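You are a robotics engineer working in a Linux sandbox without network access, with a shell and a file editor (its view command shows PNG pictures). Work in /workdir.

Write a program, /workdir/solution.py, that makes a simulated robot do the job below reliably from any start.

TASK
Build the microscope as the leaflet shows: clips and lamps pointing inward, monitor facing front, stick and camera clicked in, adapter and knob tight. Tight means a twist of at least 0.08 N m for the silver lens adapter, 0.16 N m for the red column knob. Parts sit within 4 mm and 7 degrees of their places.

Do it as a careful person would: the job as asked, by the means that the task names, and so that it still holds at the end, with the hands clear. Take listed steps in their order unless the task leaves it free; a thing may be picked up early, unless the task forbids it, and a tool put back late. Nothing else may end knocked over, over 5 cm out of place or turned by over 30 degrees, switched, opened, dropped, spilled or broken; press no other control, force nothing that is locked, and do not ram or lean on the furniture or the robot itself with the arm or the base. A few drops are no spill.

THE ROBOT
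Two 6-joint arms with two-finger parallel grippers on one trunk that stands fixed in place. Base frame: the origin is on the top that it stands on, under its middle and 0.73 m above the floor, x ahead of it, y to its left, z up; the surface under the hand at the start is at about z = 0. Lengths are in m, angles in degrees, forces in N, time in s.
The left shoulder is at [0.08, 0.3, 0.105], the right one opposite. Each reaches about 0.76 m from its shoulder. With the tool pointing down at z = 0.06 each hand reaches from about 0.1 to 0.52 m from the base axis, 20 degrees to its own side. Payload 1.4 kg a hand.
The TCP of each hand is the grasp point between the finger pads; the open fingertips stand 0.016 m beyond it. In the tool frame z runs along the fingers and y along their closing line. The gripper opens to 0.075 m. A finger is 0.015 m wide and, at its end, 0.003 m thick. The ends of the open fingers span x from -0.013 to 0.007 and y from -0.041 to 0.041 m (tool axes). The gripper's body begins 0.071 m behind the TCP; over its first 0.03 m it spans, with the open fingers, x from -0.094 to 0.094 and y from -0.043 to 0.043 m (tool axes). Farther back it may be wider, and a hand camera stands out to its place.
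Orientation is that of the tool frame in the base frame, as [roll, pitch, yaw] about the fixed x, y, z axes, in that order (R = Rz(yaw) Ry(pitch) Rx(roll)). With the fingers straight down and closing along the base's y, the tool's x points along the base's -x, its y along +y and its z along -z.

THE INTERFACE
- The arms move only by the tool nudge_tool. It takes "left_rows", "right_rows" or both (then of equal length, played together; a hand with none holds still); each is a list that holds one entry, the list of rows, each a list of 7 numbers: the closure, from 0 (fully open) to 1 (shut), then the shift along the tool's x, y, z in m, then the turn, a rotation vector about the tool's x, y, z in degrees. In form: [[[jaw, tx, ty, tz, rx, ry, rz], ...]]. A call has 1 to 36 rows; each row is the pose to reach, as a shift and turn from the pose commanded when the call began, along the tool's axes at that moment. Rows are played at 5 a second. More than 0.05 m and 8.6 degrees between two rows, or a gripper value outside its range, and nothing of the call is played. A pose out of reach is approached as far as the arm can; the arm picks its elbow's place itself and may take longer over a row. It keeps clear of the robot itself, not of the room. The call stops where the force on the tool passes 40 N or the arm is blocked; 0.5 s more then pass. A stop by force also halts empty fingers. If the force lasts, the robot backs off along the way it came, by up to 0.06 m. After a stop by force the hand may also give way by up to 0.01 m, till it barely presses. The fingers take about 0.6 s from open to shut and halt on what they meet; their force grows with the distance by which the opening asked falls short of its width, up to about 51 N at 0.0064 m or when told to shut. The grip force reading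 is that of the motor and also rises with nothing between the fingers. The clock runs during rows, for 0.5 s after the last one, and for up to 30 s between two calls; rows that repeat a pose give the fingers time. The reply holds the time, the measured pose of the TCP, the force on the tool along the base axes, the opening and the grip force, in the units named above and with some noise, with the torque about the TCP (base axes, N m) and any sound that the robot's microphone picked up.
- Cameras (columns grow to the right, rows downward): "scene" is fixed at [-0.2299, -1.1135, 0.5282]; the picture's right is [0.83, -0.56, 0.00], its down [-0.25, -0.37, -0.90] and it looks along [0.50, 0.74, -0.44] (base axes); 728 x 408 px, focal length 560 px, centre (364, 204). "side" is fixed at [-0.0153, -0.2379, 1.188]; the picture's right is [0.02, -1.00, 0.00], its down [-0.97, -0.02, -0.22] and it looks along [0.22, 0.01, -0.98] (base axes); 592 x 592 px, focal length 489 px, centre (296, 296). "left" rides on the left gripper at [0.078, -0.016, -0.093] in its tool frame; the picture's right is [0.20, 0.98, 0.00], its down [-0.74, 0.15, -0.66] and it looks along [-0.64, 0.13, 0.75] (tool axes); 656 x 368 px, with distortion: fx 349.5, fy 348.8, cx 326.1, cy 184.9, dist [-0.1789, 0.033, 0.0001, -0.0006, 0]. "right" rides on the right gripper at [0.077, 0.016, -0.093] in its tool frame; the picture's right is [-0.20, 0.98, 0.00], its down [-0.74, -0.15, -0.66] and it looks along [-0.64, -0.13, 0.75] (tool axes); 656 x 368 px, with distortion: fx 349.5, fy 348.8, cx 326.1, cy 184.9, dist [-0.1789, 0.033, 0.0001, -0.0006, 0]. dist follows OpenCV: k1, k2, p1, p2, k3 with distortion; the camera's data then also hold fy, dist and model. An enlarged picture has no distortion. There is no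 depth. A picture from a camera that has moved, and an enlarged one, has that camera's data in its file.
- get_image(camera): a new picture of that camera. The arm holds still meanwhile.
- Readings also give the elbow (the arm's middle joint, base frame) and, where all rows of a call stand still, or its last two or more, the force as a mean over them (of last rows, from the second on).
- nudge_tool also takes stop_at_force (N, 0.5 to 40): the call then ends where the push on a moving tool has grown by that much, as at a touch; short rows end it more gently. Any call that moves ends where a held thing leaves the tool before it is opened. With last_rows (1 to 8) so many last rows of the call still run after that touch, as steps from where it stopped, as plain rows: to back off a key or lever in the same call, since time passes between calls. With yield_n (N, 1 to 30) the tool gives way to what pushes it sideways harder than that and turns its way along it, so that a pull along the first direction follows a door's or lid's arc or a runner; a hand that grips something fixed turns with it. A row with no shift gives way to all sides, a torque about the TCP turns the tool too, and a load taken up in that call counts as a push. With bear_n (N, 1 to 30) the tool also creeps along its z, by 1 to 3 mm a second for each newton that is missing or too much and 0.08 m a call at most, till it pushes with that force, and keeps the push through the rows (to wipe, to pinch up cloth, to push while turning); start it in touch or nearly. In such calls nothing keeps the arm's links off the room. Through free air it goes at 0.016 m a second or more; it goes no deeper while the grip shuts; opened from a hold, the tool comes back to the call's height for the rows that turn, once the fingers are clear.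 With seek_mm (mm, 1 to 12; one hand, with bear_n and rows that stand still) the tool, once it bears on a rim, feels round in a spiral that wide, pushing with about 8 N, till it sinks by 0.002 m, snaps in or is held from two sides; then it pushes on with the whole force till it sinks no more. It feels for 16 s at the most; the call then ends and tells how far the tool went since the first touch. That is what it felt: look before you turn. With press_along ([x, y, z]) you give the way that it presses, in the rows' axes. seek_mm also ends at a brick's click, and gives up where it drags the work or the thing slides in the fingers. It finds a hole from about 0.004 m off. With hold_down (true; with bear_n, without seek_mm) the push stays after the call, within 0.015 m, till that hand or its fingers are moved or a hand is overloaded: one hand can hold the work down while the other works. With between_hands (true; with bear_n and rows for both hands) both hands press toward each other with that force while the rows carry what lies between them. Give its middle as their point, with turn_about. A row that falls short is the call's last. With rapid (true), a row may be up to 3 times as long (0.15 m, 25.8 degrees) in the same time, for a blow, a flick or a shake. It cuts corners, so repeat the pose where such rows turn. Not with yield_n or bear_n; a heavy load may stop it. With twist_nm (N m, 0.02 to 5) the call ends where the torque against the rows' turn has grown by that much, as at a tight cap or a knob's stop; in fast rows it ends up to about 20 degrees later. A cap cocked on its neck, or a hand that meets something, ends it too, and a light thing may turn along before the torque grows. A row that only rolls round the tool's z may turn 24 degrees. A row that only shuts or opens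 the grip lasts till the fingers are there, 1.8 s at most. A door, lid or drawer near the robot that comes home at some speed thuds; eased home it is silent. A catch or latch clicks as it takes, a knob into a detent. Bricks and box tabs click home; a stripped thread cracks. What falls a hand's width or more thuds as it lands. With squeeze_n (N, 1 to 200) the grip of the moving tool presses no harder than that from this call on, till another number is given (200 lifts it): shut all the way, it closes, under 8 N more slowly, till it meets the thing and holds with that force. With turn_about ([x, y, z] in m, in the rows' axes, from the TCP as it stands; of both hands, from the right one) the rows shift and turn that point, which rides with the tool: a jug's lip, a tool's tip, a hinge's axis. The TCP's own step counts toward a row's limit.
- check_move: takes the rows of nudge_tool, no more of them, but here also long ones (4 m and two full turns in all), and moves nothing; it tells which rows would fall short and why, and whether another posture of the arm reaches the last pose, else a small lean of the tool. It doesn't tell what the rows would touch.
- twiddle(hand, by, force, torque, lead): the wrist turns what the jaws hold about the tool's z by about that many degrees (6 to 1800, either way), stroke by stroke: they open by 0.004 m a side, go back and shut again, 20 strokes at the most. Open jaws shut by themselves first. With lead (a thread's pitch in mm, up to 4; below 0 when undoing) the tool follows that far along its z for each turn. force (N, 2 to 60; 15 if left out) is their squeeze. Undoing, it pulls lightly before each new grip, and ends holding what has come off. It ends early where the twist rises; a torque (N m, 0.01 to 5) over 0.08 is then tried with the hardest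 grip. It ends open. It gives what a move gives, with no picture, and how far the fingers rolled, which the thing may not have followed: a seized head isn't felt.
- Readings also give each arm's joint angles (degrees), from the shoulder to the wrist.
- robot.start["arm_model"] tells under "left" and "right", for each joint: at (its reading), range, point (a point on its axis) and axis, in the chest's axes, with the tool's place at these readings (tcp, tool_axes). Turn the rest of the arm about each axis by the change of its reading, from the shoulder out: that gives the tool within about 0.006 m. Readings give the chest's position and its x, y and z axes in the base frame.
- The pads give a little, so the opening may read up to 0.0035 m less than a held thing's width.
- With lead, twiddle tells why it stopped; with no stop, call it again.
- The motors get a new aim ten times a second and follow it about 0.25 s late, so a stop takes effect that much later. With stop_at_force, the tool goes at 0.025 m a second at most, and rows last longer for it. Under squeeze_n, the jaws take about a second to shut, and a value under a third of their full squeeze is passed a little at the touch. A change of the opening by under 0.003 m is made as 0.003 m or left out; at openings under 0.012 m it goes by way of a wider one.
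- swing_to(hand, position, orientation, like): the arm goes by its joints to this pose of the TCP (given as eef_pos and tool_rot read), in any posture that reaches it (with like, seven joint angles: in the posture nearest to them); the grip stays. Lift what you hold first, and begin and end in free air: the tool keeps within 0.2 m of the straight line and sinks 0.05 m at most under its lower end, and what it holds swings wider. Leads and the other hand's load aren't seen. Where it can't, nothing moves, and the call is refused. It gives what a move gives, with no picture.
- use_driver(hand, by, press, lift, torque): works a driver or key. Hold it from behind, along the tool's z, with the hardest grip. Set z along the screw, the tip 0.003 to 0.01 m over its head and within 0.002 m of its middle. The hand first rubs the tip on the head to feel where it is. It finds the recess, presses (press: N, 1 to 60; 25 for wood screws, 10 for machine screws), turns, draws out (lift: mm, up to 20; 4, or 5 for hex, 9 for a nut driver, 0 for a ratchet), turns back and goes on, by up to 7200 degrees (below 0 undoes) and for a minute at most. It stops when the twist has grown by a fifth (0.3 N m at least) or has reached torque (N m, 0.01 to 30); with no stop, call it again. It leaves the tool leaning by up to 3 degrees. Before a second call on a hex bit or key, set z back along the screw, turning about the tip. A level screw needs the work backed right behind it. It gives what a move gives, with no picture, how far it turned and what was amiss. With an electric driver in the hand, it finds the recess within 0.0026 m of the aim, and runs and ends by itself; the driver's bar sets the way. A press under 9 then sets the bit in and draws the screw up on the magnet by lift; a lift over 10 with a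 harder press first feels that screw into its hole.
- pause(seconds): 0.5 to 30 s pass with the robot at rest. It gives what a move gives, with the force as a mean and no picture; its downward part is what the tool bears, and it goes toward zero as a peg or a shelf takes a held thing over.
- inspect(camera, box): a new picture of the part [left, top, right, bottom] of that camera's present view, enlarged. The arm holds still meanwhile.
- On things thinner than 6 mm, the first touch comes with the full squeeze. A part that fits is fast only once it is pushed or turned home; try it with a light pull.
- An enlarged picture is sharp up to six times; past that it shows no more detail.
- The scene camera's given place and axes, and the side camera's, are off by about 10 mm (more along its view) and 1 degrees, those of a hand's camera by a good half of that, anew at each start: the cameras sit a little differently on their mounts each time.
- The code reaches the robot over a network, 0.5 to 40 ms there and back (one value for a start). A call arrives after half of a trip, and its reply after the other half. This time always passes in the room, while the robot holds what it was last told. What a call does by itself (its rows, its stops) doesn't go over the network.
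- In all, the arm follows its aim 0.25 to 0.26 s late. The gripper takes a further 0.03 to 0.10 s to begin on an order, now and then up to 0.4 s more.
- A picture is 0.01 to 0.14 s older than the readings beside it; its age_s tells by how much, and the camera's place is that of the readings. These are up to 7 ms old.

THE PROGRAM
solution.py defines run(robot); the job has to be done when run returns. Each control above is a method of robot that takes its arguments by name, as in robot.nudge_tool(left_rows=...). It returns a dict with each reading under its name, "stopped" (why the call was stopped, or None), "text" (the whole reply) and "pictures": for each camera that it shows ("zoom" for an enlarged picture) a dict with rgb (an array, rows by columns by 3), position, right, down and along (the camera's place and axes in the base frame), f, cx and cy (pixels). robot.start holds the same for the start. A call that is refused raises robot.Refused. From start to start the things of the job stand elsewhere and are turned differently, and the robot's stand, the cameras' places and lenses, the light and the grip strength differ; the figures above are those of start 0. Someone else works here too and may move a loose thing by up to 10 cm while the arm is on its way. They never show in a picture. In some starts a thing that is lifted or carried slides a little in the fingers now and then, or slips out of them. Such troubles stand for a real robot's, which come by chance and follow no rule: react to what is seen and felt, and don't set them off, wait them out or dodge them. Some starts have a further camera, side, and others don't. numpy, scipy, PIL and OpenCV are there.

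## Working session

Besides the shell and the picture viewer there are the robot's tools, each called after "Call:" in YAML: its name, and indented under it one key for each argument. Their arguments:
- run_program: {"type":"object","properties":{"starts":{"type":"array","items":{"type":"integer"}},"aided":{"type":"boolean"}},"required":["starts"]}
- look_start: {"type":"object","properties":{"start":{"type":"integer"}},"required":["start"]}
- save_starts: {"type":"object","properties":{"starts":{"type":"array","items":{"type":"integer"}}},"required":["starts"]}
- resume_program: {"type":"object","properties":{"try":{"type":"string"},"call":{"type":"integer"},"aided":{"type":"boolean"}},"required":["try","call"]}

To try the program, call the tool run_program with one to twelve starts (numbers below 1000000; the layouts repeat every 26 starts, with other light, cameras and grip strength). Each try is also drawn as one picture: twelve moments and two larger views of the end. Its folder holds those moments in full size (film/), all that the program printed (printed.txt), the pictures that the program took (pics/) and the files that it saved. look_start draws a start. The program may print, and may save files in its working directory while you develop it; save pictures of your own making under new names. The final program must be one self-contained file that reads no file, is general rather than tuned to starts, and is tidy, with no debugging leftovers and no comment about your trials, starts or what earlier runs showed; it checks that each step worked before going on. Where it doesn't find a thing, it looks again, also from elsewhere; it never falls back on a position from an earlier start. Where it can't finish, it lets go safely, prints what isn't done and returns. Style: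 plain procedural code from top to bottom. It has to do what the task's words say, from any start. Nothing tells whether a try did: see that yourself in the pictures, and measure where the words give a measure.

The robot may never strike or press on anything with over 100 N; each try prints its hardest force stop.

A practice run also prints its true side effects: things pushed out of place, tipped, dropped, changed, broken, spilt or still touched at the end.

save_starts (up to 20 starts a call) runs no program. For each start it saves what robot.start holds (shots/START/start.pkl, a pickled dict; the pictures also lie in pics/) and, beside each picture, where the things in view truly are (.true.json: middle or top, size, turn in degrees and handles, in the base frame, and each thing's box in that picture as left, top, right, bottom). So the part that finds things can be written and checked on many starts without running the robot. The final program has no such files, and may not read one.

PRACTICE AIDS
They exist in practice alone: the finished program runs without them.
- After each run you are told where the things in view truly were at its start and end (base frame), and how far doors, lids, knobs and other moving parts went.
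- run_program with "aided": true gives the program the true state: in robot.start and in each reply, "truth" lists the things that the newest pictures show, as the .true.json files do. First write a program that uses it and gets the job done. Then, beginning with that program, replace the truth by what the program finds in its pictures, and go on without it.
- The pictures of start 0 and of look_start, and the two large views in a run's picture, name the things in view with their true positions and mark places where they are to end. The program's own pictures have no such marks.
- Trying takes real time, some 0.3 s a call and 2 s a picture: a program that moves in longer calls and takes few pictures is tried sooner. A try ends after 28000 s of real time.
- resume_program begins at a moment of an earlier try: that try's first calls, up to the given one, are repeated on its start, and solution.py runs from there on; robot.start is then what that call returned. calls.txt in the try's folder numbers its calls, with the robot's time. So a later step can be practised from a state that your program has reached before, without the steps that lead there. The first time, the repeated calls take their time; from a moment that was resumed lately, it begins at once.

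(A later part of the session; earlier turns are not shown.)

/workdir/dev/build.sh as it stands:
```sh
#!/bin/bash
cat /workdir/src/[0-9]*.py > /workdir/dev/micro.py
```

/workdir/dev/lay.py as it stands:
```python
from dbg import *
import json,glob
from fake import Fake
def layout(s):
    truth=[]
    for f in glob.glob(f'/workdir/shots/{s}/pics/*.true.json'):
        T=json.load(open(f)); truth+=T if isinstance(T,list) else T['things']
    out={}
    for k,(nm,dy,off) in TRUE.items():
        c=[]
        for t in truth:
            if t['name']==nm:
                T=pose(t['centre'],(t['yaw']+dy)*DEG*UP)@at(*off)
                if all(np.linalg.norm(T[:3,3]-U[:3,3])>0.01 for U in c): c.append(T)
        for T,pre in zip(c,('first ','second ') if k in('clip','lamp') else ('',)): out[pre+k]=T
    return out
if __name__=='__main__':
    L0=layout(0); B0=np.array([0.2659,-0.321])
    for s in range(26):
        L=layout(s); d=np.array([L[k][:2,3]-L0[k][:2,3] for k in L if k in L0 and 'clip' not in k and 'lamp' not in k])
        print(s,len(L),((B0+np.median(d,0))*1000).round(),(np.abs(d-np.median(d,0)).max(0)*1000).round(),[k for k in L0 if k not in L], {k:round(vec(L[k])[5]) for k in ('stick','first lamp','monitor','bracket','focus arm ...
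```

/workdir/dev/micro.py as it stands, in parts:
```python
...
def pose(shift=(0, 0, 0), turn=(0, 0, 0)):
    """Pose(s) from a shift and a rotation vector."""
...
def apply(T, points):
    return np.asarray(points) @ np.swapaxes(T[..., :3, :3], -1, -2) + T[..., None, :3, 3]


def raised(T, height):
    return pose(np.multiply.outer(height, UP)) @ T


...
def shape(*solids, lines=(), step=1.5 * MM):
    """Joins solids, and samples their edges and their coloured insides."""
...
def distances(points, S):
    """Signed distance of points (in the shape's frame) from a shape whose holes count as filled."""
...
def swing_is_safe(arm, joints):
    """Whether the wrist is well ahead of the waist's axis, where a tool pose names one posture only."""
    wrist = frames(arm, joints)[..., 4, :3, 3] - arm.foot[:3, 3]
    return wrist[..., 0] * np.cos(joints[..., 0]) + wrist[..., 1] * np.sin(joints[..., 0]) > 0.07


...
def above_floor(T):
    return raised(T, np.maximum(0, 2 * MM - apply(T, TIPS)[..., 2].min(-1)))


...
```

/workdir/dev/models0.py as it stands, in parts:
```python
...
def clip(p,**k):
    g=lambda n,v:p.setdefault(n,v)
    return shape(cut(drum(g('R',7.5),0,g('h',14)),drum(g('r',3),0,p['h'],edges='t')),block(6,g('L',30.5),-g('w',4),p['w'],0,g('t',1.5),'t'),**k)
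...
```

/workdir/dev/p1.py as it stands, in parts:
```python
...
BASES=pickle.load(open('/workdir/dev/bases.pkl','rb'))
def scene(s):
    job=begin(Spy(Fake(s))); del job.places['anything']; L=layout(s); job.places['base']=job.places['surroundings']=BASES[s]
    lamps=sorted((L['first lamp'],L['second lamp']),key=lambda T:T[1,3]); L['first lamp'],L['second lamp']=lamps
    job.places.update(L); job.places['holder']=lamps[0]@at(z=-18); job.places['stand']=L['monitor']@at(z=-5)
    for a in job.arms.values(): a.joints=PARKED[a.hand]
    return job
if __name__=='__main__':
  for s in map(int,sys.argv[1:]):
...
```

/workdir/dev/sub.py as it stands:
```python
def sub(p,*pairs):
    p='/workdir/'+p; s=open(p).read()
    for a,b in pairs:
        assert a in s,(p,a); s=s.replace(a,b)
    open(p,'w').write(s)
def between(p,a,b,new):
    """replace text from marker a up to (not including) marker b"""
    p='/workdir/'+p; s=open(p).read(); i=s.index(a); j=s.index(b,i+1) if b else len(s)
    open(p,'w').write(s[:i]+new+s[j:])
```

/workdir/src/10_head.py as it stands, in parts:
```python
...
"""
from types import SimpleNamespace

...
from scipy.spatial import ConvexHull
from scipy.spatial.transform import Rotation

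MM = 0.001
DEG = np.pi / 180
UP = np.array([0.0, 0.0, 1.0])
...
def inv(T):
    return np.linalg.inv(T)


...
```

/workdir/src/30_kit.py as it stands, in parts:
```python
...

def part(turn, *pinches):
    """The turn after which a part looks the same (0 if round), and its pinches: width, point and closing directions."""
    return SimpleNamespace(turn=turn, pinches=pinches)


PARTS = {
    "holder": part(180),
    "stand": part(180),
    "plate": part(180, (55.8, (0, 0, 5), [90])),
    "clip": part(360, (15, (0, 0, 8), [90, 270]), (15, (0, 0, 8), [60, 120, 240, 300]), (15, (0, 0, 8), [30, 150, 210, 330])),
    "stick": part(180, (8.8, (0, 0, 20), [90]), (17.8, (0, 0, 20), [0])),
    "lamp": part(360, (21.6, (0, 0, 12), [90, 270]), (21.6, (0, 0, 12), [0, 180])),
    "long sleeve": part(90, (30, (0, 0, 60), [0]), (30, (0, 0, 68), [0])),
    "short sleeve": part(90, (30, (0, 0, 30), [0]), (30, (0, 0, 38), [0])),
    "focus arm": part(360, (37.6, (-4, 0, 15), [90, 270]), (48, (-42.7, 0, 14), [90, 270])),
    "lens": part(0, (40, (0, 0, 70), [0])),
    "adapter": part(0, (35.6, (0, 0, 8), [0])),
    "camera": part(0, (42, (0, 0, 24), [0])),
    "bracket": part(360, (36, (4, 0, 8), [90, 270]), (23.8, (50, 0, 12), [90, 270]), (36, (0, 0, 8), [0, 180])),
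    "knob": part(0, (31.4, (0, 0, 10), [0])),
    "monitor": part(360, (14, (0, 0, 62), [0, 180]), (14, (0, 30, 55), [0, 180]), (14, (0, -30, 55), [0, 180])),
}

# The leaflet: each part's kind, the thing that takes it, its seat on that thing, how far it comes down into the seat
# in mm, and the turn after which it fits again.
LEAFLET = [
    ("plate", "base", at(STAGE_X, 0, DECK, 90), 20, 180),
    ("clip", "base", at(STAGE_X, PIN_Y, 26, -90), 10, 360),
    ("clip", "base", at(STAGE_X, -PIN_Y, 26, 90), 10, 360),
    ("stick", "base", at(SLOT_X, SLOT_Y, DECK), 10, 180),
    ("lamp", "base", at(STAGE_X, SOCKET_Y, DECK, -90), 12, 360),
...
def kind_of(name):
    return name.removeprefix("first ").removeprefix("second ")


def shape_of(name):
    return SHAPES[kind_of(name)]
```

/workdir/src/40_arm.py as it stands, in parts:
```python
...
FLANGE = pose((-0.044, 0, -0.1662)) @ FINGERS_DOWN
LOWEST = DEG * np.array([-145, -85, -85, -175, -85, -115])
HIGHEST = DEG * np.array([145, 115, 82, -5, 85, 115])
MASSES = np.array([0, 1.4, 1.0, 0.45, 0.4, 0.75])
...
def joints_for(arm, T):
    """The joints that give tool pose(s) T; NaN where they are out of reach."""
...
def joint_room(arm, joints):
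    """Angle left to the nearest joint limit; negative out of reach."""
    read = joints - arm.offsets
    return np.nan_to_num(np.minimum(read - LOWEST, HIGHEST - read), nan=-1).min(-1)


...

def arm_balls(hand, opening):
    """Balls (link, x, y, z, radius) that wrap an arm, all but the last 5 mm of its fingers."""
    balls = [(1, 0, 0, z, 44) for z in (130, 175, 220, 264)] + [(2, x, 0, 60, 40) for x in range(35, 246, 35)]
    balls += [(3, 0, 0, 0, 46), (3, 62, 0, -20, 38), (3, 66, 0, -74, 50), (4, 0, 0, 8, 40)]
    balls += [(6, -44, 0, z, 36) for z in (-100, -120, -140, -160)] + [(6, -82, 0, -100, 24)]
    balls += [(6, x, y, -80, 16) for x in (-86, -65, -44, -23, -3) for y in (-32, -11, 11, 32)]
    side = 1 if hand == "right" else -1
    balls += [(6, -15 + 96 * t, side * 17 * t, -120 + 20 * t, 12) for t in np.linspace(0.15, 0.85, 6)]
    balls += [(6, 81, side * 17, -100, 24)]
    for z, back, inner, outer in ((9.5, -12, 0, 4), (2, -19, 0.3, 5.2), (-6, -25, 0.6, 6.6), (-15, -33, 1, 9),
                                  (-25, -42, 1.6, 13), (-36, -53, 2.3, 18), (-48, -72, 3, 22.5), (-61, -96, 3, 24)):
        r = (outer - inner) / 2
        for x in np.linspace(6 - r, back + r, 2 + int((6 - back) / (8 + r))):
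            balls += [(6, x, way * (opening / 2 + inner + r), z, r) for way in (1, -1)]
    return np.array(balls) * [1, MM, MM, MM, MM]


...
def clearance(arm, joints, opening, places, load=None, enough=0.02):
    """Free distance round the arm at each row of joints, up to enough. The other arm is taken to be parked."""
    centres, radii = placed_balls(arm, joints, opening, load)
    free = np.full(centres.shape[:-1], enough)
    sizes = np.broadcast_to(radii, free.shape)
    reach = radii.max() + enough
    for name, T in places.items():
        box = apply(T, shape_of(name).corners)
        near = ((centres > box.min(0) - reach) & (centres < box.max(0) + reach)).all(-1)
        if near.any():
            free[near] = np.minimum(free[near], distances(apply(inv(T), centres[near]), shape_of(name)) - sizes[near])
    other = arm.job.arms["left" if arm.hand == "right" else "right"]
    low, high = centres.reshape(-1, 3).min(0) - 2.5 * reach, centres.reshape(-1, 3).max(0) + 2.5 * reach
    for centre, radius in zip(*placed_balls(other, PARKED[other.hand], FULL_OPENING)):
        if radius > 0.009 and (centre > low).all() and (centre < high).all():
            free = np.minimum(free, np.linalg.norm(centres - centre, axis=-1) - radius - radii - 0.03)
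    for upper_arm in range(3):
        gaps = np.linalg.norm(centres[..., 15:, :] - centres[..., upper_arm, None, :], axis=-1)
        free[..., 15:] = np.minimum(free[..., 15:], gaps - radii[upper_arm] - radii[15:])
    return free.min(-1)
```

```bash
cd /workdir/dev; cat > p3.py <<'E'
from p1 import *
import itertools
m.HIGHEST[:]=DEG*np.array([148,118,85,-2,88,118]); m.LOWEST[:]=DEG*np.array([-148,-88,-88,-178,-88,-118])
RICH={'short sleeve':[(30,(x,0,z),[90]) for x in (-9,0,9) for z in (8,22,38)],
'long sleeve':[(30,(x,0,z),[90]) for x in (-9,0,9) for z in (40,55,70)],
'bracket':[(36,(x,0,8),[90,270]) for x in (-12,0,12)]+[(20.8,(29,0,6),[90,270])]+[(23.8,(x,0,12),[90,270]) for x in (50,70,100,135)],
'monitor':[(14,(0,y,z),[0,180]) for y in (-42,-20,0,20,42) for z in (28,50,72)],
'focus arm':[(37.6,(x,0,15),[90,270]) for x in (-10,0,10)]+[(48,(-42.7,0,14),[90,270]),(50,(-93,0,14),[90,270])],
'knob':[(31.4,(0,0,10),[0])],'adapter':[(35.6,(0,0,8),[0])],'camera':[(42,(0,0,z),[0]) for z in (12,30)]}
for s in map(int,sys.argv[1].split(',')):
  job=scene(s); done=[]; print('== layout',s,vec(BASES[s])[:2])
  for n,(kind,parent,seat,depth,turn) in enumerate(LEAFLET):
    goals=job.places[parent]@seat@np.array([at(yaw=y) for y in range(0,360,turn)])
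    name=[k for k in job.places if kind_of(k)==kind and k not in done][0]; done.append(name)
    if kind in sys.argv[2:]:
        job.places[name]=goals[0]; others={k:T for k,T in job.places.items() if k!=name}
        for arm in job.arms.values():
            res=[]
            for w,pt,azs in RICH[kind]:
              for az in azs:
                tl=np.arange(-112,113,6); G=above_floor(at(*pt,az-90)@pose(turn=np.outer(tl*DEG,(0,1,0)))@FINGERS_DOWN@pose(-PAD))
                P=goals[:,None]@G; poses=np.concatenate([P[...,None,:,:]@pose(np.outer([0,-.025],UP)),raised(P[...,None,:,:],np.linspace(0,depth*MM+.004,4)[1:])],-3)
                q=joints_for(arm,poses); room=joint_room(arm,q).min(-1)/DEG; ok=room>-12
                if ok.any():
                    c=np.full(room.shape,-9.); c[ok]=clearance(arm,q[ok],w+8,others).min(-1)*1000
                    c[ok]=np.minimum(c[ok],clearance(arm,q[ok][:,:2],w+16,{name:goals[0]}).min(-1)*1000)
                    for i,j in zip(*np.nonzero(ok&(c>2))): res.append((round(room[i,j]),round(c[i,j]),pt,az,i*turn,int(tl[j])))
            res.sort(reverse=True); seen=set(); out=[]
            for r in res:
                if (r[2],r[3]) not in seen: seen.add((r[2],r[3])); out.append(r)
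            print(kind,arm.hand,*[f'[room {r[0]} clear {r[1]} {r[2]} az{r[3]}+{r[4]} t{r[5]}]' for r in out[:3]])
    job.places[name]=goals[0]
E
python3 p3.py 0,2,5,11,18,1 "short sleeve" bracket monitor
```

```text
== layout 0 [ 267.01 -315.87]
short sleeve left [room 56 clear 4 (-9, 0, 8) az90+270 t-76] [room 56 clear 3 (9, 0, 8) az90+270 t-82] [room 55 clear 8 (9, 0, 38) az90+270 t-88]
short sleeve right [room 22 clear 2 (-9, 0, 38) az90+0 t-34] [room 3 clear 6 (9, 0, 38) az90+0 t-16] [room 3 clear 6 (0, 0, 38) az90+0 t-16]
bracket left [room 56 clear 8 (12, 0, 8) az90+0 t-82] [room 56 clear 8 (-12, 0, 8) az90+0 t-76] [room 55 clear 8 (0, 0, 8) az90+0 t-82]
bracket right [room 6 clear 5 (135, 0, 12) az270+0 t32] [room 5 clear 6 (135, 0, 12) az90+0 t-34] [room 1 clear 8 (100, 0, 12) az270+0 t26]
monitor left [room 43 clear 8 (0, 42, 50) az0+0 t-94] [room 36 clear 8 (0, 42, 72) az0+0 t-94]
monitor right [room 0 clear 4 (0, -42, 28) az0+0 t-34] [room -3 clear 8 (0, -42, 50) az0+0 t-46] [room -3 clear 4 (0, -20, 28) az0+0 t-34]
== layout 2 [ 267.83 -323.43]
short sleeve left [room 56 clear 8 (9, 0, 38) az90+270 t-88] [room 56 clear 8 (0, 0, 22) az90+270 t-82] [room 56 clear 8 (-9, 0, 38) az90+270 t-82]
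short sleeve right [room 22 clear 2 (-9, 0, 38) az90+0 t-34] [room 3 clear 6 (9, 0, 38) az90+0 t-16] [room 3 clear 6 (0, 0, 38) az90+0 t-16]
bracket left [room 56 clear 8 (12, 0, 8) az90+0 t-88] [room 56 clear 8 (0, 0, 8) az90+0 t-82] [room 55 clear 8 (-12, 0, 8) az90+0 t-82]
bracket right [room 7 clear 5 (135, 0, 12) az270+0 t32] [room 6 clear 6 (135, 0, 12) az90+0 t-34] [room 3 clear 5 (100, 0, 12) az270+0 t32]
monitor left [room 38 clear 8 (0, 42, 50) az0+0 t-94] [room 28 clear 8 (0, 42, 72) az0+0 t-94]
monitor right [room 1 clear 4 (0, -42, 28) az0+0 t-34] [room -1 clear 8 (0, -42, 50) az0+0 t-46] [room -2 clear 4 (0, -20, 28) az0+0 t-34]
== layout 5 [ 313.1 -264.5]
short sleeve left [room 50 clear 8 (9, 0, 22) az90+270 t-76] [room 50 clear 4 (9, 0, 8) az90+270 t-76] [room 50 clear 4 (-9, 0, 8) az90+270 t-70]
short sleeve right [room 25 clear 2 (-9, 0, 38) az90+0 t-34] [room 2 clear 6 (0, 0, 38) az90+0 t-16] [room 1 clear 6 (9, 0, 38) az90+0 t-16]
bracket left [room 50 clear 8 (12, 0, 8) az90+0 t-76] [room 50 clear 8 (-12, 0, 8) az90+0 t-70] [room 50 clear 3 (50, 0, 12) az90+0 t-94]
bracket right [room -2 clear 8 (135, 0, 12) az270+0 t26] [room -4 clear 6 (135, 0, 12) az90+0 t-34] [room -6 clear 8 (100, 0, 12) az270+0 t26]
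monitor left [room 50 clear 8 (0, 42, 72) az0+0 t-94] [room 50 clear 8 (0, 42, 50) az0+0 t-94]
monitor right [room -10 clear 4 (0, -42, 28) az0+0 t-28] [room -12 clear 5 (0, -20, 28) az180+0 t14] [room -12 clear 4 (0, 0, 28) az180+0 t20]
== layout 11 [ 318.15 -314.2 ]
short sleeve left [room 50 clear 8 (0, 0, 38) az90+270 t-88] [room 50 clear 8 (0, 0, 22) az90+270 t-88] [room 50 clear 3 (-9, 0, 8) az90+270 t-82]
short sleeve right [room 25 clear 2 (-9, 0, 38) az90+0 t-34] [room 1 clear 6 (9, 0, 38) az90+0 t-16] [room 1 clear 6 (0, 0, 38) az90+0 t-16]
bracket left [room 50 clear 8 (12, 0, 8) az90+0 t-88] [room 50 clear 8 (0, 0, 8) az90+0 t-88] [room 50 clear 8 (-12, 0, 8) az90+0 t-82]
bracket right [room 4 clear 5 (135, 0, 12) az270+0 t32] [room 1 clear 6 (135, 0, 12) az90+0 t-34] [room 0 clear 5 (100, 0, 12) az270+0 t32]
monitor left
monitor right [room -4 clear 4 (0, -42, 28) az0+0 t-34] [room -7 clear 8 (0, -42, 50) az0+0 t-46] [room -7 clear 4 (0, -20, 28) az0+0 t-34]
== layout 18 [317.84 -66.62]
short sleeve left [room 44 clear 8 (9, 0, 38) az90+270 t-58] [room 44 clear 8 (9, 0, 22) az90+270 t-58] [room 44 clear 5 (9, 0, 8) az90+270 t-58]
short sleeve right [room 34 clear 5 (9, 0, 8) az90+90 t-58] [room 32 clear 8 (9, 0, 22) az90+90 t-58] [room 32 clear 5 (0, 0, 8) az90+90 t-58]
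bracket left [room 49 clear 8 (70, 0, 12) az90+0 t-58] [room 47 clear 8 (50, 0, 12) az90+0 t-58] [room 44 clear 8 (12, 0, 8) az90+0 t-58]
bracket right [room 18 clear 5 (50, 0, 12) az270+0 t-70] [room 12 clear 2 (70, 0, 12) az90+0 t56] [room 11 clear 5 (50, 0, 12) az90+0 t38]
monitor left [room 45 clear 8 (0, 20, 72) az0+0 t-64] [room 45 clear 8 (0, 20, 50) az0+0 t-64] [room 45 clear 7 (0, 0, 72) az0+0 t-64]
monitor right [room 2 clear 8 (0, 42, 50) az180+0 t-52] [room 2 clear 7 (0, 42, 72) az180+0 t-70] [room -1 clear 4 (0, 42, 28) az180+0 t-34]
== layout 1 [264.21 188.09]
short sleeve left [room 20 clear 2 (-9, 0, 38) az90+0 t-34] [room 6 clear 3 (-9, 0, 8) az90+90 t44] [room 4 clear 8 (-9, 0, 22) az90+90 t50]
short sleeve right [room 55 clear 5 (0, 0, 8) az90+90 t-58] [room 55 clear 5 (-9, 0, 8) az90+90 t-58] [room 54 clear 8 (9, 0, 38) az90+90 t-64]
bracket left [room 19 clear 8 (70, 0, 12) az90+0 t-64] [room 17 clear 3 (70, 0, 12) az270+0 t50] [room 16 clear 6 (100, 0, 12) az90+0 t-40]
bracket right [room 53 clear 8 (50, 0, 12) az270+0 t-58] [room 51 clear 8 (70, 0, 12) az270+0 t-58] [room 49 clear 8 (100, 0, 12) az270+0 t-58]
monitor left [room 22 clear 5 (0, -42, 72) az0+0 t-58] [room 17 clear 3 (0, 0, 28) az0+0 t-52] [room 16 clear 8 (0, -20, 72) az0+0 t-58]
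monitor right [room 49 clear 8 (0, 42, 72) az180+0 t-64] [room 47 clear 8 (0, 20, 72) az180+0 t-64] [room 47 clear 8 (0, 0, 50) az180+0 t-58]
```

```bash
cd /workdir
cat > src/80_plan.py <<'E'
# ---------------------------------------------------------------------------------------------------
# Choosing grasps that lead from where a part lies to where it goes
# ---------------------------------------------------------------------------------------------------

PAD = MM * np.array([-2, 0, 7])                                   # the spot of the fingers that pinches
TIPS = MM * np.array([(5.7, 0, 15.7), (-7.5, 0, 15.7)])
BACK = pose(np.outer([0, -0.017, -0.035], UP))                    # the way in and out along the fingers
WIDER = 16                                                        # opening beyond a part's width, to come round it
LOOSER = 10                                                       # the same, to leave it
YAWS = np.array([at(yaw=yaw) for yaw in range(0, 360, 15)])


def symmetries(name):
    return YAWS[::PARTS[kind_of(name)].turn // 15 or 1]


def above_floor(T):
    return raised(T, np.maximum(0, 2 * MM - apply(T, TIPS)[..., 2].min(-1)))


def hand_balls(hand, width, grip):
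    """Centres and radii of the balls round an open hand on its way in to a grip."""
    balls = arm_balls(hand, width + WIDER)
    balls = balls[balls[:, 0] == 6]
    return apply(grip @ BACK[::2], balls[:, 1:4]).reshape(-1, 3), np.tile(balls[:, 4], 2)


def grips_for(name, hand):
    """The ways to hold a part: tool poses in its frame, the widths pinched and a cost for being second best."""
    found = []
    for cost, width, points, azimuths in PARTS[kind_of(name)].pinches:
        for point, azimuth, tilt in product(points, azimuths, range(-102, 103, 6)):
            grip = above_floor(at(*point, azimuth - 90) @ pose(turn=(0, tilt * DEG, 0)) @ FINGERS_DOWN @ pose(-PAD))
            centres, radii = hand_balls(hand, width, grip)
            if (distances(centres, shape_of(name)) - radii).min() > 4 * MM:
                found.append((grip, width, cost + 0.001 * abs(tilt) + 0.05 * (tilt > 0)))
    poses, widths, costs = map(np.array, zip(*found))
    return SimpleNamespace(poses=poses, widths=widths, costs=costs)


def ease(arm, tools, openings, lift, places):
    """How easily the arm takes tool poses, comes in to them and lifts from them: up to 1; below 0 if it cannot."""
    poses = np.concatenate([tools[..., None, :, :] @ BACK, raised(tools[..., None, :, :], lift * np.array([0.3, 0.6, 1]))], -3)
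    joints = joints_for(arm, poses)
    merit = np.clip(joint_room(arm, joints) / (8 * DEG), -1, swing_is_safe(arm, joints) - 1e-3).min(-1)
    for opening in set(openings):
        some = (merit > 0) & (openings == opening)
        if some.any():
            free = clearance(arm, joints[some], opening, places, enough=5 * MM).min(-1)
            merit[some] = np.minimum(merit[some], free / (5 * MM))
    return merit


def ease_on_table(arm, rests, grips, places):
    tools = above_floor(rests[..., None, :, :] @ grips.poses)
    return np.where(np.abs(tools[..., 2, 1]) < 0.25, ease(arm, tools, grips.widths + WIDER, 0.03, places), -1)


def free_spots(job, name, spots, places):
    """Those of the spots that leave room all round a part."""
    radius = np.linalg.norm(shape_of(name).corners[:, :2], axis=1).max()
    heights = np.outer([0.02, 0.06], UP)
    return [spot for spot in spots if min(distances(apply(inv(T), spot + heights), shape_of(other)).min()
                                          for other, T in places.items() if other != "fixtures") > 0.6 * radius + 0.04]


def plan_passes(job, name, grips, values, places):
    """For each hand and grip, the value of handing the part over in the air, and how it is done."""
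    spots = free_spots(job, name, np.array(list(product((0.28, 0.36), (-0.1, 0, 0.1), (0.14, 0.2)))), places)
    meetings = (pose(spots)[:, None] @ YAWS[::2]).reshape(-1, 4, 4)
    passes = {}
    for giver, taker in permutations(job.arms.values()):
        give, take = grips[giver.hand], grips[taker.hand]
        best, how = np.full(len(give.poses), -1.0), [None] * len(give.poses)
        for j in np.argsort(-values[taker.hand])[:12]:
            for turn in symmetries(name)[::max(1, len(symmetries(name)) // 4)] if values[taker.hand][j] > 0 else ():
                grip = turn @ take.poses[j]
                taking = ease(taker, meetings @ grip, np.full(len(meetings), take.widths[j] + WIDER), 0.02, places)
                good = np.argsort(-taking)[:24]
                centres, radii = hand_balls(taker.hand, take.widths[j], grip)
                some = np.flatnonzero(best < values[taker.hand][j] - 0.05)
                gaps = np.array([(cdist(c, centres) - r[:, None] - radii).min() for c, r in
                                 (hand_balls(giver.hand, give.widths[i], give.poses[i]) for i in some)])
                some, gaps = some[gaps > 2 * MM], gaps[gaps > 2 * MM]
                giving = ease(giver, meetings[good, None] @ give.poses[some], give.widths[some] + WIDER, 0.02, places)
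                both = np.minimum(giving, taking[good, None])
                for i, gap, column in zip(some, gaps, both.T):
                    value = min(column.max(), gap / (10 * MM), values[taker.hand][j])
                    if value > best[i]:
                        best[i] = value
                        how[i] = SimpleNamespace(arm=taker, grip=grip, width=take.widths[j], place=meetings[good[column.argmax()]])
        passes[giver.hand] = best - 0.3, how
    return passes


def plan_moves(job, name, goal, depth, stroke):
    """How to take a part so that it can come down by depth into its goal and be turned there by stroke.

    If no one grasp will do, the plan has a hand-over, or else a place on the table from which there is a way."""
    places = {other: T for other, T in job.places.items() if other != name}
    grips = {hand: grips_for(name, hand) for hand in job.arms}
    turns, values, taking = symmetries(name), {}, {}
    for hand, arm in job.arms.items():
        putting = ease(arm, (goal @ turns)[:, None] @ grips[hand].poses, grips[hand].widths + LOOSER, depth + 4 * MM, places)
        putting = np.min([np.roll(putting, step, 0) for step in range(1 + stroke // 15)], 0)
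        values[hand] = putting.max(0) - grips[hand].costs
        taking[hand] = ease_on_table(arm, job.places[name] @ turns, grips[hand], places)

    def best(values, passes=None, rest=None):
        plans = []
        for hand, arm in job.arms.items():
            merit = np.minimum(taking[hand], 1) + values[hand] - np.maximum(taking[hand], np.minimum(values[hand] + 0.3, 1))
            turn, i = np.unravel_index(merit.argmax(), merit.shape)
            receiver = passes and passes[hand][1][i]
            if receiver:
                receiver.grip, receiver.place = turns[turn] @ receiver.grip, receiver.place @ inv(turns[turn])
            plans.append(SimpleNamespace(merit=merit.max(), arm=arm, grip=turns[turn] @ grips[hand].poses[i],
                                         width=grips[hand].widths[i], receiver=receiver, rest=rest))
        return max(plans, key=lambda p: p.merit)


E
echo
```

```text
(no output)
```

```bash
cd /workdir/dev; python3 - <<'E'
from sub import *
between('src/80_plan.py','def ease(',None,'''def strain_of(ease):
    return np.where(ease > 0.1, 1.5 * (1 - np.minimum(ease, 1)) ** 2, np.inf)


def strain(arm, tools, openings, lift, places):
    """How hard it is to come in to tool poses and lift from them: 0 with room to spare, infinite if it cannot be done."""
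    poses = np.concatenate([tools[..., None, :, :] @ BACK, raised(tools[..., None, :, :], lift * np.array([0.3, 0.6, 1]))], -3)
    joints = joints_for(arm, poses)
    ease = np.where(swing_is_safe(arm, joints), joint_room(arm, joints) / (8 * DEG), -1).min(-1)
    for opening in np.unique(openings):
        some = (ease > 0.1) & (openings == opening)
        if some.any():
            ease[some] = np.minimum(ease[some], clearance(arm, joints[some], opening, places, enough=5 * MM).min(-1) / (5 * MM))
    return strain_of(ease)


def strain_on_table(arm, rests, grips, places):
    tools = above_floor(rests[:, None] @ grips.poses)
    return np.where(np.abs(tools[..., 2, 1]) < 0.25, strain(arm, tools, grips.widths + WIDER, 0.03, places), np.inf)


def strain_at_goal(arm, goals, grips, widths, depth, stroke, places):
    """The strain at each of the goals' turns, counting the stroke of a screwed part on from there."""
    each = strain(arm, goals[:, None] @ grips, widths + LOOSER, depth + 4 * MM, places)
    return np.max([np.roll(each, step, 0) for step in range(1 + stroke // 15)], 0)


def free_spots(name, spots, places):
    """Those of the spots that leave room all round a part."""
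    radius = np.linalg.norm(shape_of(name).corners[:, :2], axis=1).max()
    room = [distances(apply(inv(T), spots + 0.01 * UP), shape_of(other)) for other, T in places.items() if other != "fixtures"]
    return spots[np.min(room, 0) > radius + 0.02]


def plan_passes(job, name, grips, costs, places):
    """For each hand and grip, the least cost of going on by handing the part over in the air, and how that is done."""
    spots = free_spots(name, np.array(list(product((0.28, 0.36), (-0.12, 0, 0.12), (0.14, 0.2)))), places)
    meetings = (pose(spots)[:, None] @ YAWS[::2]).reshape(-1, 4, 4)
    passes = {}
    for giver, taker in permutations(job.arms.values()):
        give, take, after = grips[giver.hand], grips[taker.hand], costs[taker.hand]
        best, how = passes[giver.hand] = np.full(len(give.poses), np.inf), [None] * len(give.poses)
        if np.isinf(after.min()):
            continue
        giving = strain(giver, meetings[:, None] @ give.poses, give.widths + WIDER, 0.02, places)
        hands = [hand_balls(giver.hand, width, grip) for width, grip in zip(give.widths, give.poses)]
        for j, turn in product(np.argsort(after)[:16], symmetries(name)[::max(1, len(symmetries(name)) // 4)]):
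            grip, width = turn @ take.poses[j], take.widths[j]
            both = giving + strain(taker, meetings @ grip, np.full(len(meetings), width + WIDER), 0.02, places)[:, None]
            centres, radii = hand_balls(taker.hand, width, grip)
            for i in np.flatnonzero(both.min(0) + after[j] < best):
                gap = (cdist(hands[i][0], centres) - hands[i][1][:, None] - radii).min()
                cost = both[:, i].min() + after[j] + strain_of(gap / (10 * MM))
                if cost < best[i]:
                    best[i] = cost
                    how[i] = SimpleNamespace(arm=taker, grip=grip, width=width, place=meetings[both[:, i].argmin()])
    return passes


def plan_moves(job, name, goal, depth, stroke):
    """How to take a part so that it can come down by depth into its goal and be turned there by stroke.

    Where no one grasp does well, the plan has a hand-over, or a better place on the table to take it from."""
    places = {other: T for other, T in job.places.items() if other != name}
    turns = symmetries(name)
    grips = {hand: grips_for(name, hand) for hand in job.arms}
    taking = {hand: strain_on_table(job.arms[hand], job.places[name] @ turns, g, places) + g.costs for hand, g in grips.items()}
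    onward = {hand: strain_at_goal(job.arms[hand], goal @ turns, g.poses, g.widths, depth, stroke, places).min(0)
              for hand, g in grips.items()}

    def cheapest(hand, after, receivers=None, rests=None):
        costs = taking[hand] + after
        turn, i = np.unravel_index(costs.argmin(), costs.shape)
        return SimpleNamespace(cost=costs.min(), arm=job.arms[hand], place=job.places[name] @ turns[turn],
                               grip=grips[hand].poses[i], width=grips[hand].widths[i],
                               receiver=receivers and receivers[i], rest=None if rests is None else rests[i])

    plans = [cheapest(hand, onward[hand]) for hand in grips]
    if min(plan.cost for plan in plans) > 0.2 + EXTRA_MOVE:
        passes = plan_passes(job, name, grips, {hand: onward[hand] + grips[hand].costs for hand in grips}, places)
        for hand, (costs, receivers) in passes.items():
            plans.append(cheapest(hand, costs + EXTRA_MOVE, receivers))
            onward[hand] = np.minimum(onward[hand], costs + EXTRA_MOVE)
        spots = free_spots(name, job.rng.uniform((0.2, -0.6, 0), (0.42, 0.6, 0), (200, 3)), places)
        for spot in spots[:10] if shape_of(name).corners[:, 2].min() > -MM else ():
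            if min(plan.cost for plan in plans) < 0.3 + min(costs.min() for costs in onward.values()) + EXTRA_MOVE:
                break
            rests = (pose(spot) @ YAWS).reshape(len(turns), -1, 4, 4)
            there = {hand: strain_on_table(job.arms[hand], rests.reshape(-1, 4, 4), g, places).reshape(*rests.shape[:2], -1)
                     for hand, g in grips.items()}
            after = np.min([(there[hand] + onward[hand] + grips[hand].costs).min((0, 2)) for hand in grips], 0)
            for hand in grips:
                costs = (there[hand] + after[:, None]).reshape(len(YAWS), -1)
                plans.append(cheapest(hand, costs.min(0) + EXTRA_MOVE, rests=(pose(spot) @ YAWS)[costs.argmin(0)]))
    return min(plans, key=lambda plan: plan.cost)


''')
sub('src/80_plan.py',('YAWS = ','EXTRA_MOVE = 0.45                                                 # cost of handing a part over or putting it down\nYAWS = '))
sub('src/10_head.py',('from types import','from itertools import permutations, product\nfrom types import'),('from scipy.spatial.transform','from scipy.spatial.distance import cdist\nfrom scipy.spatial.transform'))
sub('src/40_arm.py',('[-145, -85, -85, -175, -85, -115]','[-146, -86, -63, -176, -87, -117]'),('[145, 115, 82, -5, 85, 115]','[146, 116, 83, -3, 87, 117]'),
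(' - radius - radii - 0.03)',' - radius - radii)'),('def arm_balls(hand, opening):','@lru_cache(64)\ndef arm_balls(hand, opening):'))
sub('src/10_head.py',('from itertools','from functools import lru_cache\nfrom itertools'))
between('src/30_kit.py','def part(turn','# The leaflet: each','''def part(turn, *pinches):
    """The turn after which a part looks the same (0 if round), and its pinches: cost, width, points, closing directions."""
    return SimpleNamespace(turn=turn, pinches=pinches)


PARTS = {
    "holder": part(180),
    "stand": part(180),
    "plate": part(180, (0, 55.8, [(0, 0, 5)], [90])),
    "clip": part(360, (0, 15, [(0, 0, 8)], [90, 270]), (0.05, 15, [(0, 0, 8)], [30, 60, 120, 150, 210, 240, 300, 330])),
    "stick": part(180, (0, 8.8, [(0, 0, 20)], [90]), (0.1, 17.8, [(0, 0, 20)], [0])),
    "lamp": part(360, (0, 21.6, [(0, 0, 14)], [90, 270]), (0.05, 21.6, [(0, 0, 14)], [0, 180])),
    "long sleeve": part(90, (0, 30, [(0, 0, 56)], [90]), (0.05, 30, [(0, 0, 68), (7, 0, 68)], [90])),
    "short sleeve": part(90, (0, 30, [(0, 0, 24)], [90]), (0.05, 30, [(0, 0, 37), (7, 0, 37), (-7, 0, 37)], [90])),
    "focus arm": part(360, (0, 37.6, [(-4, 0, 15)], [90, 270]), (0.1, 37.6, [(-10, 0, 19)], [90, 270]),
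                      (0.3, 48, [(-42.7, 0, 14)], [90, 270])),
    "lens": part(0, (0, 40, [(0, 0, 70)], [0])),
    "adapter": part(0, (0, 35.6, [(0, 0, 8)], [0])),
    "camera": part(0, (0, 42, [(0, 0, 18), (0, 0, 30)], [0])),
    "bracket": part(360, (0, 36, [(4, 0, 8)], [90, 270]), (0.05, 36, [(-8, 0, 8)], [90, 270]),
                    (0.25, 23.8, [(50, 0, 12)], [90, 270]), (0.4, 23.8, [(75, 0, 12), (100, 0, 12)], [90, 270])),
    "knob": part(0, (0, 31.4, [(0, 0, 10)], [0])),
    "monitor": part(360, (0, 14, [(0, 0, 66)], [0, 180]),
                    (0.1, 14, [(0, y, z) for y in (42, -42) for z in (30, 50, 72)], [0, 180])),
}

''')
between('dev/p1.py',"if __name__",None,'''def words(p):
    tilt=lambda g:np.degrees(np.arctan2(g[2,0],-g[2,2]))
    return f'{p.arm.hand[0]}{-tilt(p.grip):+.0f}'+(f'>{p.receiver.arm.hand[0]}{-tilt(p.receiver.grip):+.0f}' if p.receiver else '')+('_' if p.rest is not None else '')
if __name__=='__main__':
  for s in map(int,sys.argv[1:]):
    job=scene(s); t=time.time(); line=f'{s:2d} '; done=[]
    for kind,parent,seat,depth,turn in LEAFLET:
        goal=job.places[parent]@seat; a=(goal,depth*MM,45 if kind in('adapter','knob') else 0)
        p,name=min(((plan_moves(job,n,*a),n) for n in list(job.places) if kind_of(n)==kind and n not in done),key=lambda c:c[0].cost); done.append(name)
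        line+=f'{kind[:3]} {p.cost:.1f} {words(p)}'
        if p.rest is not None and np.isfinite(p.cost): job.places[name]=p.rest; line+=words(plan_moves(job,name,*a))
        line+='|'; job.places[name]=goal
    print(line,round(time.time()-t),flush=True)
''')
E
sh build.sh; (python3 p1.py 0 1 & python3 p1.py 11 18; wait)
```

```text
11 pla 0.1 r-6|cli 0.0 r+0|cli 0.0 r+0|sti 0.0 r+48|lam 0.0 r+6|lam 0.0 r+6|lon 0.1 r+60|foc 0.1 r+36|len 0.0 r+18|ada 0.0 r+24|cam 0.0 r+24|sho 0.5 r+18|bra inf l+102|kno 0.0 r+30|mon inf l+102| 65
18 pla 0.0 l+6|cli 0.0 l+0|cli 0.1 l+18|sti 0.0 l+48|lam 0.0 l+12|lam inf l+102|lon 0.1 l+60|foc 0.1 r+36|len 0.1 l+54|ada 0.0 r+24|cam 0.0 r+24|sho 0.0 l+42|bra 0.2 r-30|kno 0.0 r+30|mon 0.6 r+36_l+60| 30
 0 pla 0.0 r+0|cli 0.0 r+0|cli 0.1 r+12|sti 0.0 r+48|lam 0.0 r+6|lam 0.2 r+0|lon 0.1 r+54|foc 0.1 r+36|len 0.0 r+24|ada 0.0 r+30|cam 0.0 r+30|sho 0.4 r+18|bra 2.1 r+30>l+96|kno 0.0 r+30|mon 2.2 r-42_r+12_| 120
 1 pla 0.0 l+0|cli 0.0 l+0|cli 0.0 l+18|sti 0.0 l+48|lam 0.0 l+12|lam 0.3 l-24|lon 0.1 l+60|foc 0.2 l+36|len 0.0 l+18|ada 0.0 l+30|cam 0.0 l+30|sho 0.7 l+18>r+96|bra 0.3 r+42|kno 0.0 l+24|mon 0.0 r+48| 26
```

```bash
cd /workdir/dev; cat > p2.py <<'E'
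from p1 import *
def why(arm,tools,opening,lift,places):
    poses=np.concatenate([tools[...,None,:,:]@BACK,raised(tools[...,None,:,:],lift*np.array([.3,.6,1]))],-3)
    q=joints_for(arm,poses); room=joint_room(arm,q).min(-1)/DEG
    cl=np.array([clearance(arm,x,opening,places).min()*1000 if r>0 else 0 for x,r in zip(q,room)]); e=np.where(room>0,np.maximum(np.minimum(room/8,cl/5),-0.001)+1e-5*cl,room); i=e.argmax()
    if np.isnan(q[i]).any(): return e[i],'far'
    j=np.minimum(q[i]-LOWEST,HIGHEST-q[i]).min(0).argmin()
    if room[i]<=0: return e[i],f'q{j}{room[i]:.0f}'
    c={k:clearance(arm,q[i],opening,{k:T}).min() for k,T in places.items()}; c['self']=clearance(arm,q[i],opening,{}).min()-1e-6; k=min(c,key=c.get)
    return e[i],f'{room[i]:.0f}{"q%d"%j if room[i]<8 else ""}/{c[k]*1000:.0f}{k.split()[-1][:4] if c[k]<.005 else ""}'
def table(job,name,arm,f,label):
    G=grips_for(name,arm.hand); rows={}
    for g,w in zip(G.poses,G.widths):
        key=(tuple((apply(g,[PAD])[0]*200).round()*5+0)[:2]+(round(apply(g,[PAD])[0,2]*60),),tuple(g[:2,1].round(1)+0)); e,t=f(g,w)
        if e>-6: rows.setdefault(key,[]).append(f'{-np.degrees(np.arctan2(g[2,0],-g[2,2])):+.0f}:{t}')
    for k,r in rows.items(): print(label,arm.hand[0],np.array(k[0]).astype(int),np.array(k[1]),' '.join(r))
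if __name__=='__main__':
  s=int(sys.argv[1]); job=scene(s); done=[]
  for n,(kind,parent,seat,depth,turn) in enumerate(LEAFLET):
    goal=job.places[parent]@seat
    name=[k for k in job.places if kind_of(k)==kind and k not in done][0]; done.append(name)
    if str(n) in sys.argv[3:]:
        others={k:T for k,T in job.places.items() if k!=name}; print(name)
        for arm in job.arms.values():
            if 'p' in sys.argv[2]: table(job,name,arm,lambda g,w:why(arm,goal@symmetries(name)@g,w+LOOSER,depth*MM+.004,others),'put ')
            if 't' in sys.argv[2]: table(job,name,arm,lambda g,w:why(arm,above_floor(job.places[name]@symmetries(name)@g),w+WIDER,.03,others),'take')
    job.places[name]=goal
E
python3 p2.py 0 pt 12 14 | cut -c1-260; python3 p2.py 11 pt 12 14| cut -c1-260
```

```text
bracket
put  l [5 0 0] [0. 1.] +102:25/3stic
put  l [5 0 1] [0. 1.] +96:38/8 +90:45/9 +84:38/9 +78:28/9 +72:13/9
put  l [-10   0   0] [0. 1.] +102:24/8
put  l [-10   0   1] [0. 1.] +96:36/8 +90:49/9 +84:43/9 +78:34/9 +72:21/9
put  r [75  0  1] [ 0. -1.] -24:q3-6 -30:q3-5 -36:q3-6
put  r [100   0   1] [0. 1.] +36:q3-4 +30:q3-4 +24:q3-5
put  r [100   0   1] [ 0. -1.] -18:q3-5 -24:q3-3 -30:q3-2
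take r [5 0 1] [0. 1.] +54:q3-4 +48:1q3/-85surr +42:4q3/-81surr +36:6q3/-75surr +30:8q3/-65surr +24:8/-55surr +18:9/-46surr +12:8/-37surr +6:7q3/-24surr +0:6q3/-10surr -6:4q3/1surr -12:1q3/6 -18:q3-2
take r [5 0 1] [ 0. -1.] +24:q3-2 +18:2q3/-6came +12:5q3/-9came +6:7q3/-13came +0:9/-17came -6:9/-23surr -12:10/-31surr -18:10/-52surr -24:9/-73surr -30:8/-92surr -36:6q3/-107surr -42:4q3/-121surr -48:0q3/-115surr -54:q3-5
take r [-10   0   1] [0. 1.] +48:q3-2 +42:2q3/-87surr +36:4q3/-77surr +30:6q3/-71surr +24:7q3/-63surr +18:8q3/-55surr +12:8/-45surr +6:8q3/-34surr +0:7q3/-21surr -6:5q3/-10surr -12:3q3/2surr -18:q3-0 -24:q3-4
take r [-10   0   1] [ 0. -1.] +30:q3-4 +24:0q3/-4came +18:3q3/-8came +12:5q3/-12came +6:7q3/-15came +0:9/-23surr -6:9/-33surr -12:9/-43surr -18:9/-65surr -24:8q3/-84surr -30:6q3/-97surr -36:4q3/-111surr -42:1q3/-124surr -48:q3-3
take r [50  0  1] [0. 1.] +60:4q3/-62surr +54:8q3/-45surr +48:10/-41surr +42:11/-37surr +36:12/-31surr +30:12/-23surr +24:11/-14surr +18:10/-4surr +12:8q3/4came +6:5q3/7 +0:2q3/7 -6:q3-3
take r [50  0  1] [ 0. -1.] +18:q3-4 +12:1q3/2came +6:5q3/-3came +0:7q3/-6came -6:10/-10came -12:12/-15came -18:13/-20came -24:14/-25came
take r [75  0  1] [0. 1.] +72:q3-2 +66:6q3/-50surr +60:11/-37came +54:13/-28came +48:15/-20came +42:15/-14came +36:15/-9came +30:14/-4came +24:12/1came +18:10/5 +12:7q3/6 +6:3q3/7 +0:q3-2
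take r [75  0  1] [ 0. -1.] +12:q3-2 +6:3q3/4came +0:7q3/-1came -6:10/-5came -12:12/-9came -18:14/-14came -24:16/-19came -30:17/-25came -36:17/-31came -42:17/-47surr
take r [100   0   1] [0. 1.] +36:17/-2came +30:15/2came +24:13/6 +18:9/6 +12:5q3/6 +6:q3-0
take r [100   0   1] [ 0. -1.] +6:0q3/7 +0:5q3/6 -6:9/1came -12:12/-3came -18:15/-8came -24:17/-12came -30:19/-18came
monitor
put  l [ 0 40  2] [1. 0.] +102:29/-7arm +96:25/-3knob +90:17/-3knob +84:0q2/-2knob
put  l [ 0 40  3] [1. 0.] +102:26/-7arm +96:21/5arm +90:10/13
put  l [ 0 40  4] [1. 0.] +102:22/-5brac +96:14/5brac +90:q2-2
put  r [  0 -40   2] [1. 0.] +36:q3-4 +30:q3-6
take r [0 0 4] [1. 0.] +96:q3-1 +90:7q4/-36fixt +84:9/-24fixt +78:13/-12fixt +72:19/1fixt +66:16/15 +60:q2-3
take r [0 0 4] [-1.  0.] -48:5q5/19 -54:3q5/17 -60:1q5/14 -66:q5-3
take r [ 0 40  2] [1. 0.] +90:2q4/-72fixt +84:5q4/-60fixt +78:11/-48fixt +72:16/-35fixt +66:23/-21fixt +60:17/-7fixt +54:5q2/7
take r [ 0 40  2] [-1.  0.] -36:2q2/6 -42:11/7 -48:11/6 -54:11/-3fixt -60:9/-14fixt -66:6q5/-24fixt -72:1q5/-34fixt
take r [ 0 40  3] [1. 0.] +90:2q4/-52fixt +84:5q4/-40fixt +78:11/-28fixt +72:16/-15fixt +66:21/-1fixt +60:10/13
take r [ 0 40  3] [-1.  0.] -42:5q2/11 -48:11/6 -54:11/3came -60:9/0came -66:6q5/-4fixt -72:1q5/-14fixt
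take r [ 0 40  4] [1. 0.] +90:2q4/-30fixt +84:5q4/-18fixt +78:11/-6fixt +72:16/6 +66:15/10 +60:q2-1
take r [ 0 40  4] [-1.  0.] -48:7q2/6 -54:11/3came -60:9/0came -66:6q5/-2came -72:1q5/-3came
take r [  0 -40   4] [1. 0.] +72:21/7 +66:8/18
bracket
put  l [5 0 0] [0. 1.] +102:30/3stic
put  l [5 0 1] [0. 1.] +96:36/8 +90:31/9 +84:23/9 +78:7q2/9
put  l [-10   0   0] [0. 1.] +102:28/8
put  l [-10   0   1] [0. 1.] +96:40/8 +90:36/9 +84:29/9 +78:16/9
put  r [100   0   1] [ 0. -1.] -24:q3-5 -30:q3-4
take r [5 0 1] [0. 1.] +48:q3-5 +42:q3-1 +36:3q3/-44surr +30:5q3/-37surr +24:7q3/-31surr +18:8q3/-26surr +12:8/-23surr +6:8/-16surr +0:8q3/-12surr -6:7q3/-10surr -12:5q3/-10surr -18:3q3/-10surr -24:q3-0 -30:q3-4
take r [5 0 1] [ 0. -1.] +36:q3-5 +30:q3-1 +24:2q3/-25surr +18:5q3/-29surr +12:7q3/-31surr +6:8/-33surr +0:9/-36surr -6:9/-38surr -12:9/-42surr -18:8q3/-49surr -24:6q3/-57surr -30:4q3/-65surr -36:2q3/-75surr -42:q3-2
take r [-10   0   1] [0. 1.] +42:q3-3 +36:1q3/-45surr +30:4q3/-38surr +24:6q3/-35surr +18:7q3/-34surr +12:8q3/-31surr +6:8/-27surr +0:8/-22surr -6:7q3/-22surr -12:6q3/-22surr -18:4q3/-22surr -24:2q3/-22surr -30:q3-1
take r [-10   0   1] [ 0. -1.] +36:q3-3 +30:1q3/-30surr +24:4q3/-31surr +18:6q3/-33surr +12:7q3/-34surr +6:8/-36surr +0:9/-38surr -6:8/-40surr -12:8q3/-43surr -18:7q3/-50surr -24:5q3/-58surr -30:2q3/-67surr -36:q3-1 -42:q3-5
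take r [50  0  1] [0. 1.] +60:q3-4 +54:2q3/-61surr +48:5q3/-56surr +42:8q3/-48surr +36:9/-40surr +30:10/-33surr +24:10/-25surr +18:10/-18surr +12:9/-12surr +6:7q3/-5surr +0:5q3/1surr -6:2q3/6 -12:q3-1
take r [50  0  1] [ 0. -1.] +24:q3-4 +18:0q3/-7surr +12:4q3/-13surr +6:6q3/-19surr +0:9/-25surr -6:10/-31surr -12:11/-37surr -18:12/-44surr -24:12/-51surr
take r [75  0  1] [0. 1.] +66:q3-3 +60:4q3/-63surr +54:8q3/-59surr +48:10/-54surr +42:12/-46surr +36:12/-38surr +30:12/-31surr +24:11/-23surr +18:10/-16surr +12:8/-10surr +6:6q3/-3surr +0:3q3/3surr -6:q3-1
take r [75  0  1] [ 0. -1.] +18:q3-3 +12:2q3/-8surr +6:5q3/-14surr +0:8q3/-19surr -6:10/-24surr -12:12/-34surr -18:13/-41surr -24:14/-48surr -30:14/-57surr -36:14/-67surr -42:13/-77surr
take r [100   0   1] [0. 1.] +36:15/-36surr +30:14/-28surr +24:12/-21surr +18:10/-14surr +12:8q3/-8surr +6:4q3/-1surr +0:q3-1
take r [100   0   1] [ 0. -1.] +12:q3-1 +6:3q3/7 +0:7q3/-4surr -6:10/-14surr -12:13/-22surr -18:15/-35surr -24:16/-45surr -30:17/-54surr
monitor
put  l [ 0 40  2] [1. 0.] +102:9/-7arm +96:1q2/-3knob
put  l [ 0 40  3] [1. 0.] +102:3q2/-7arm
```

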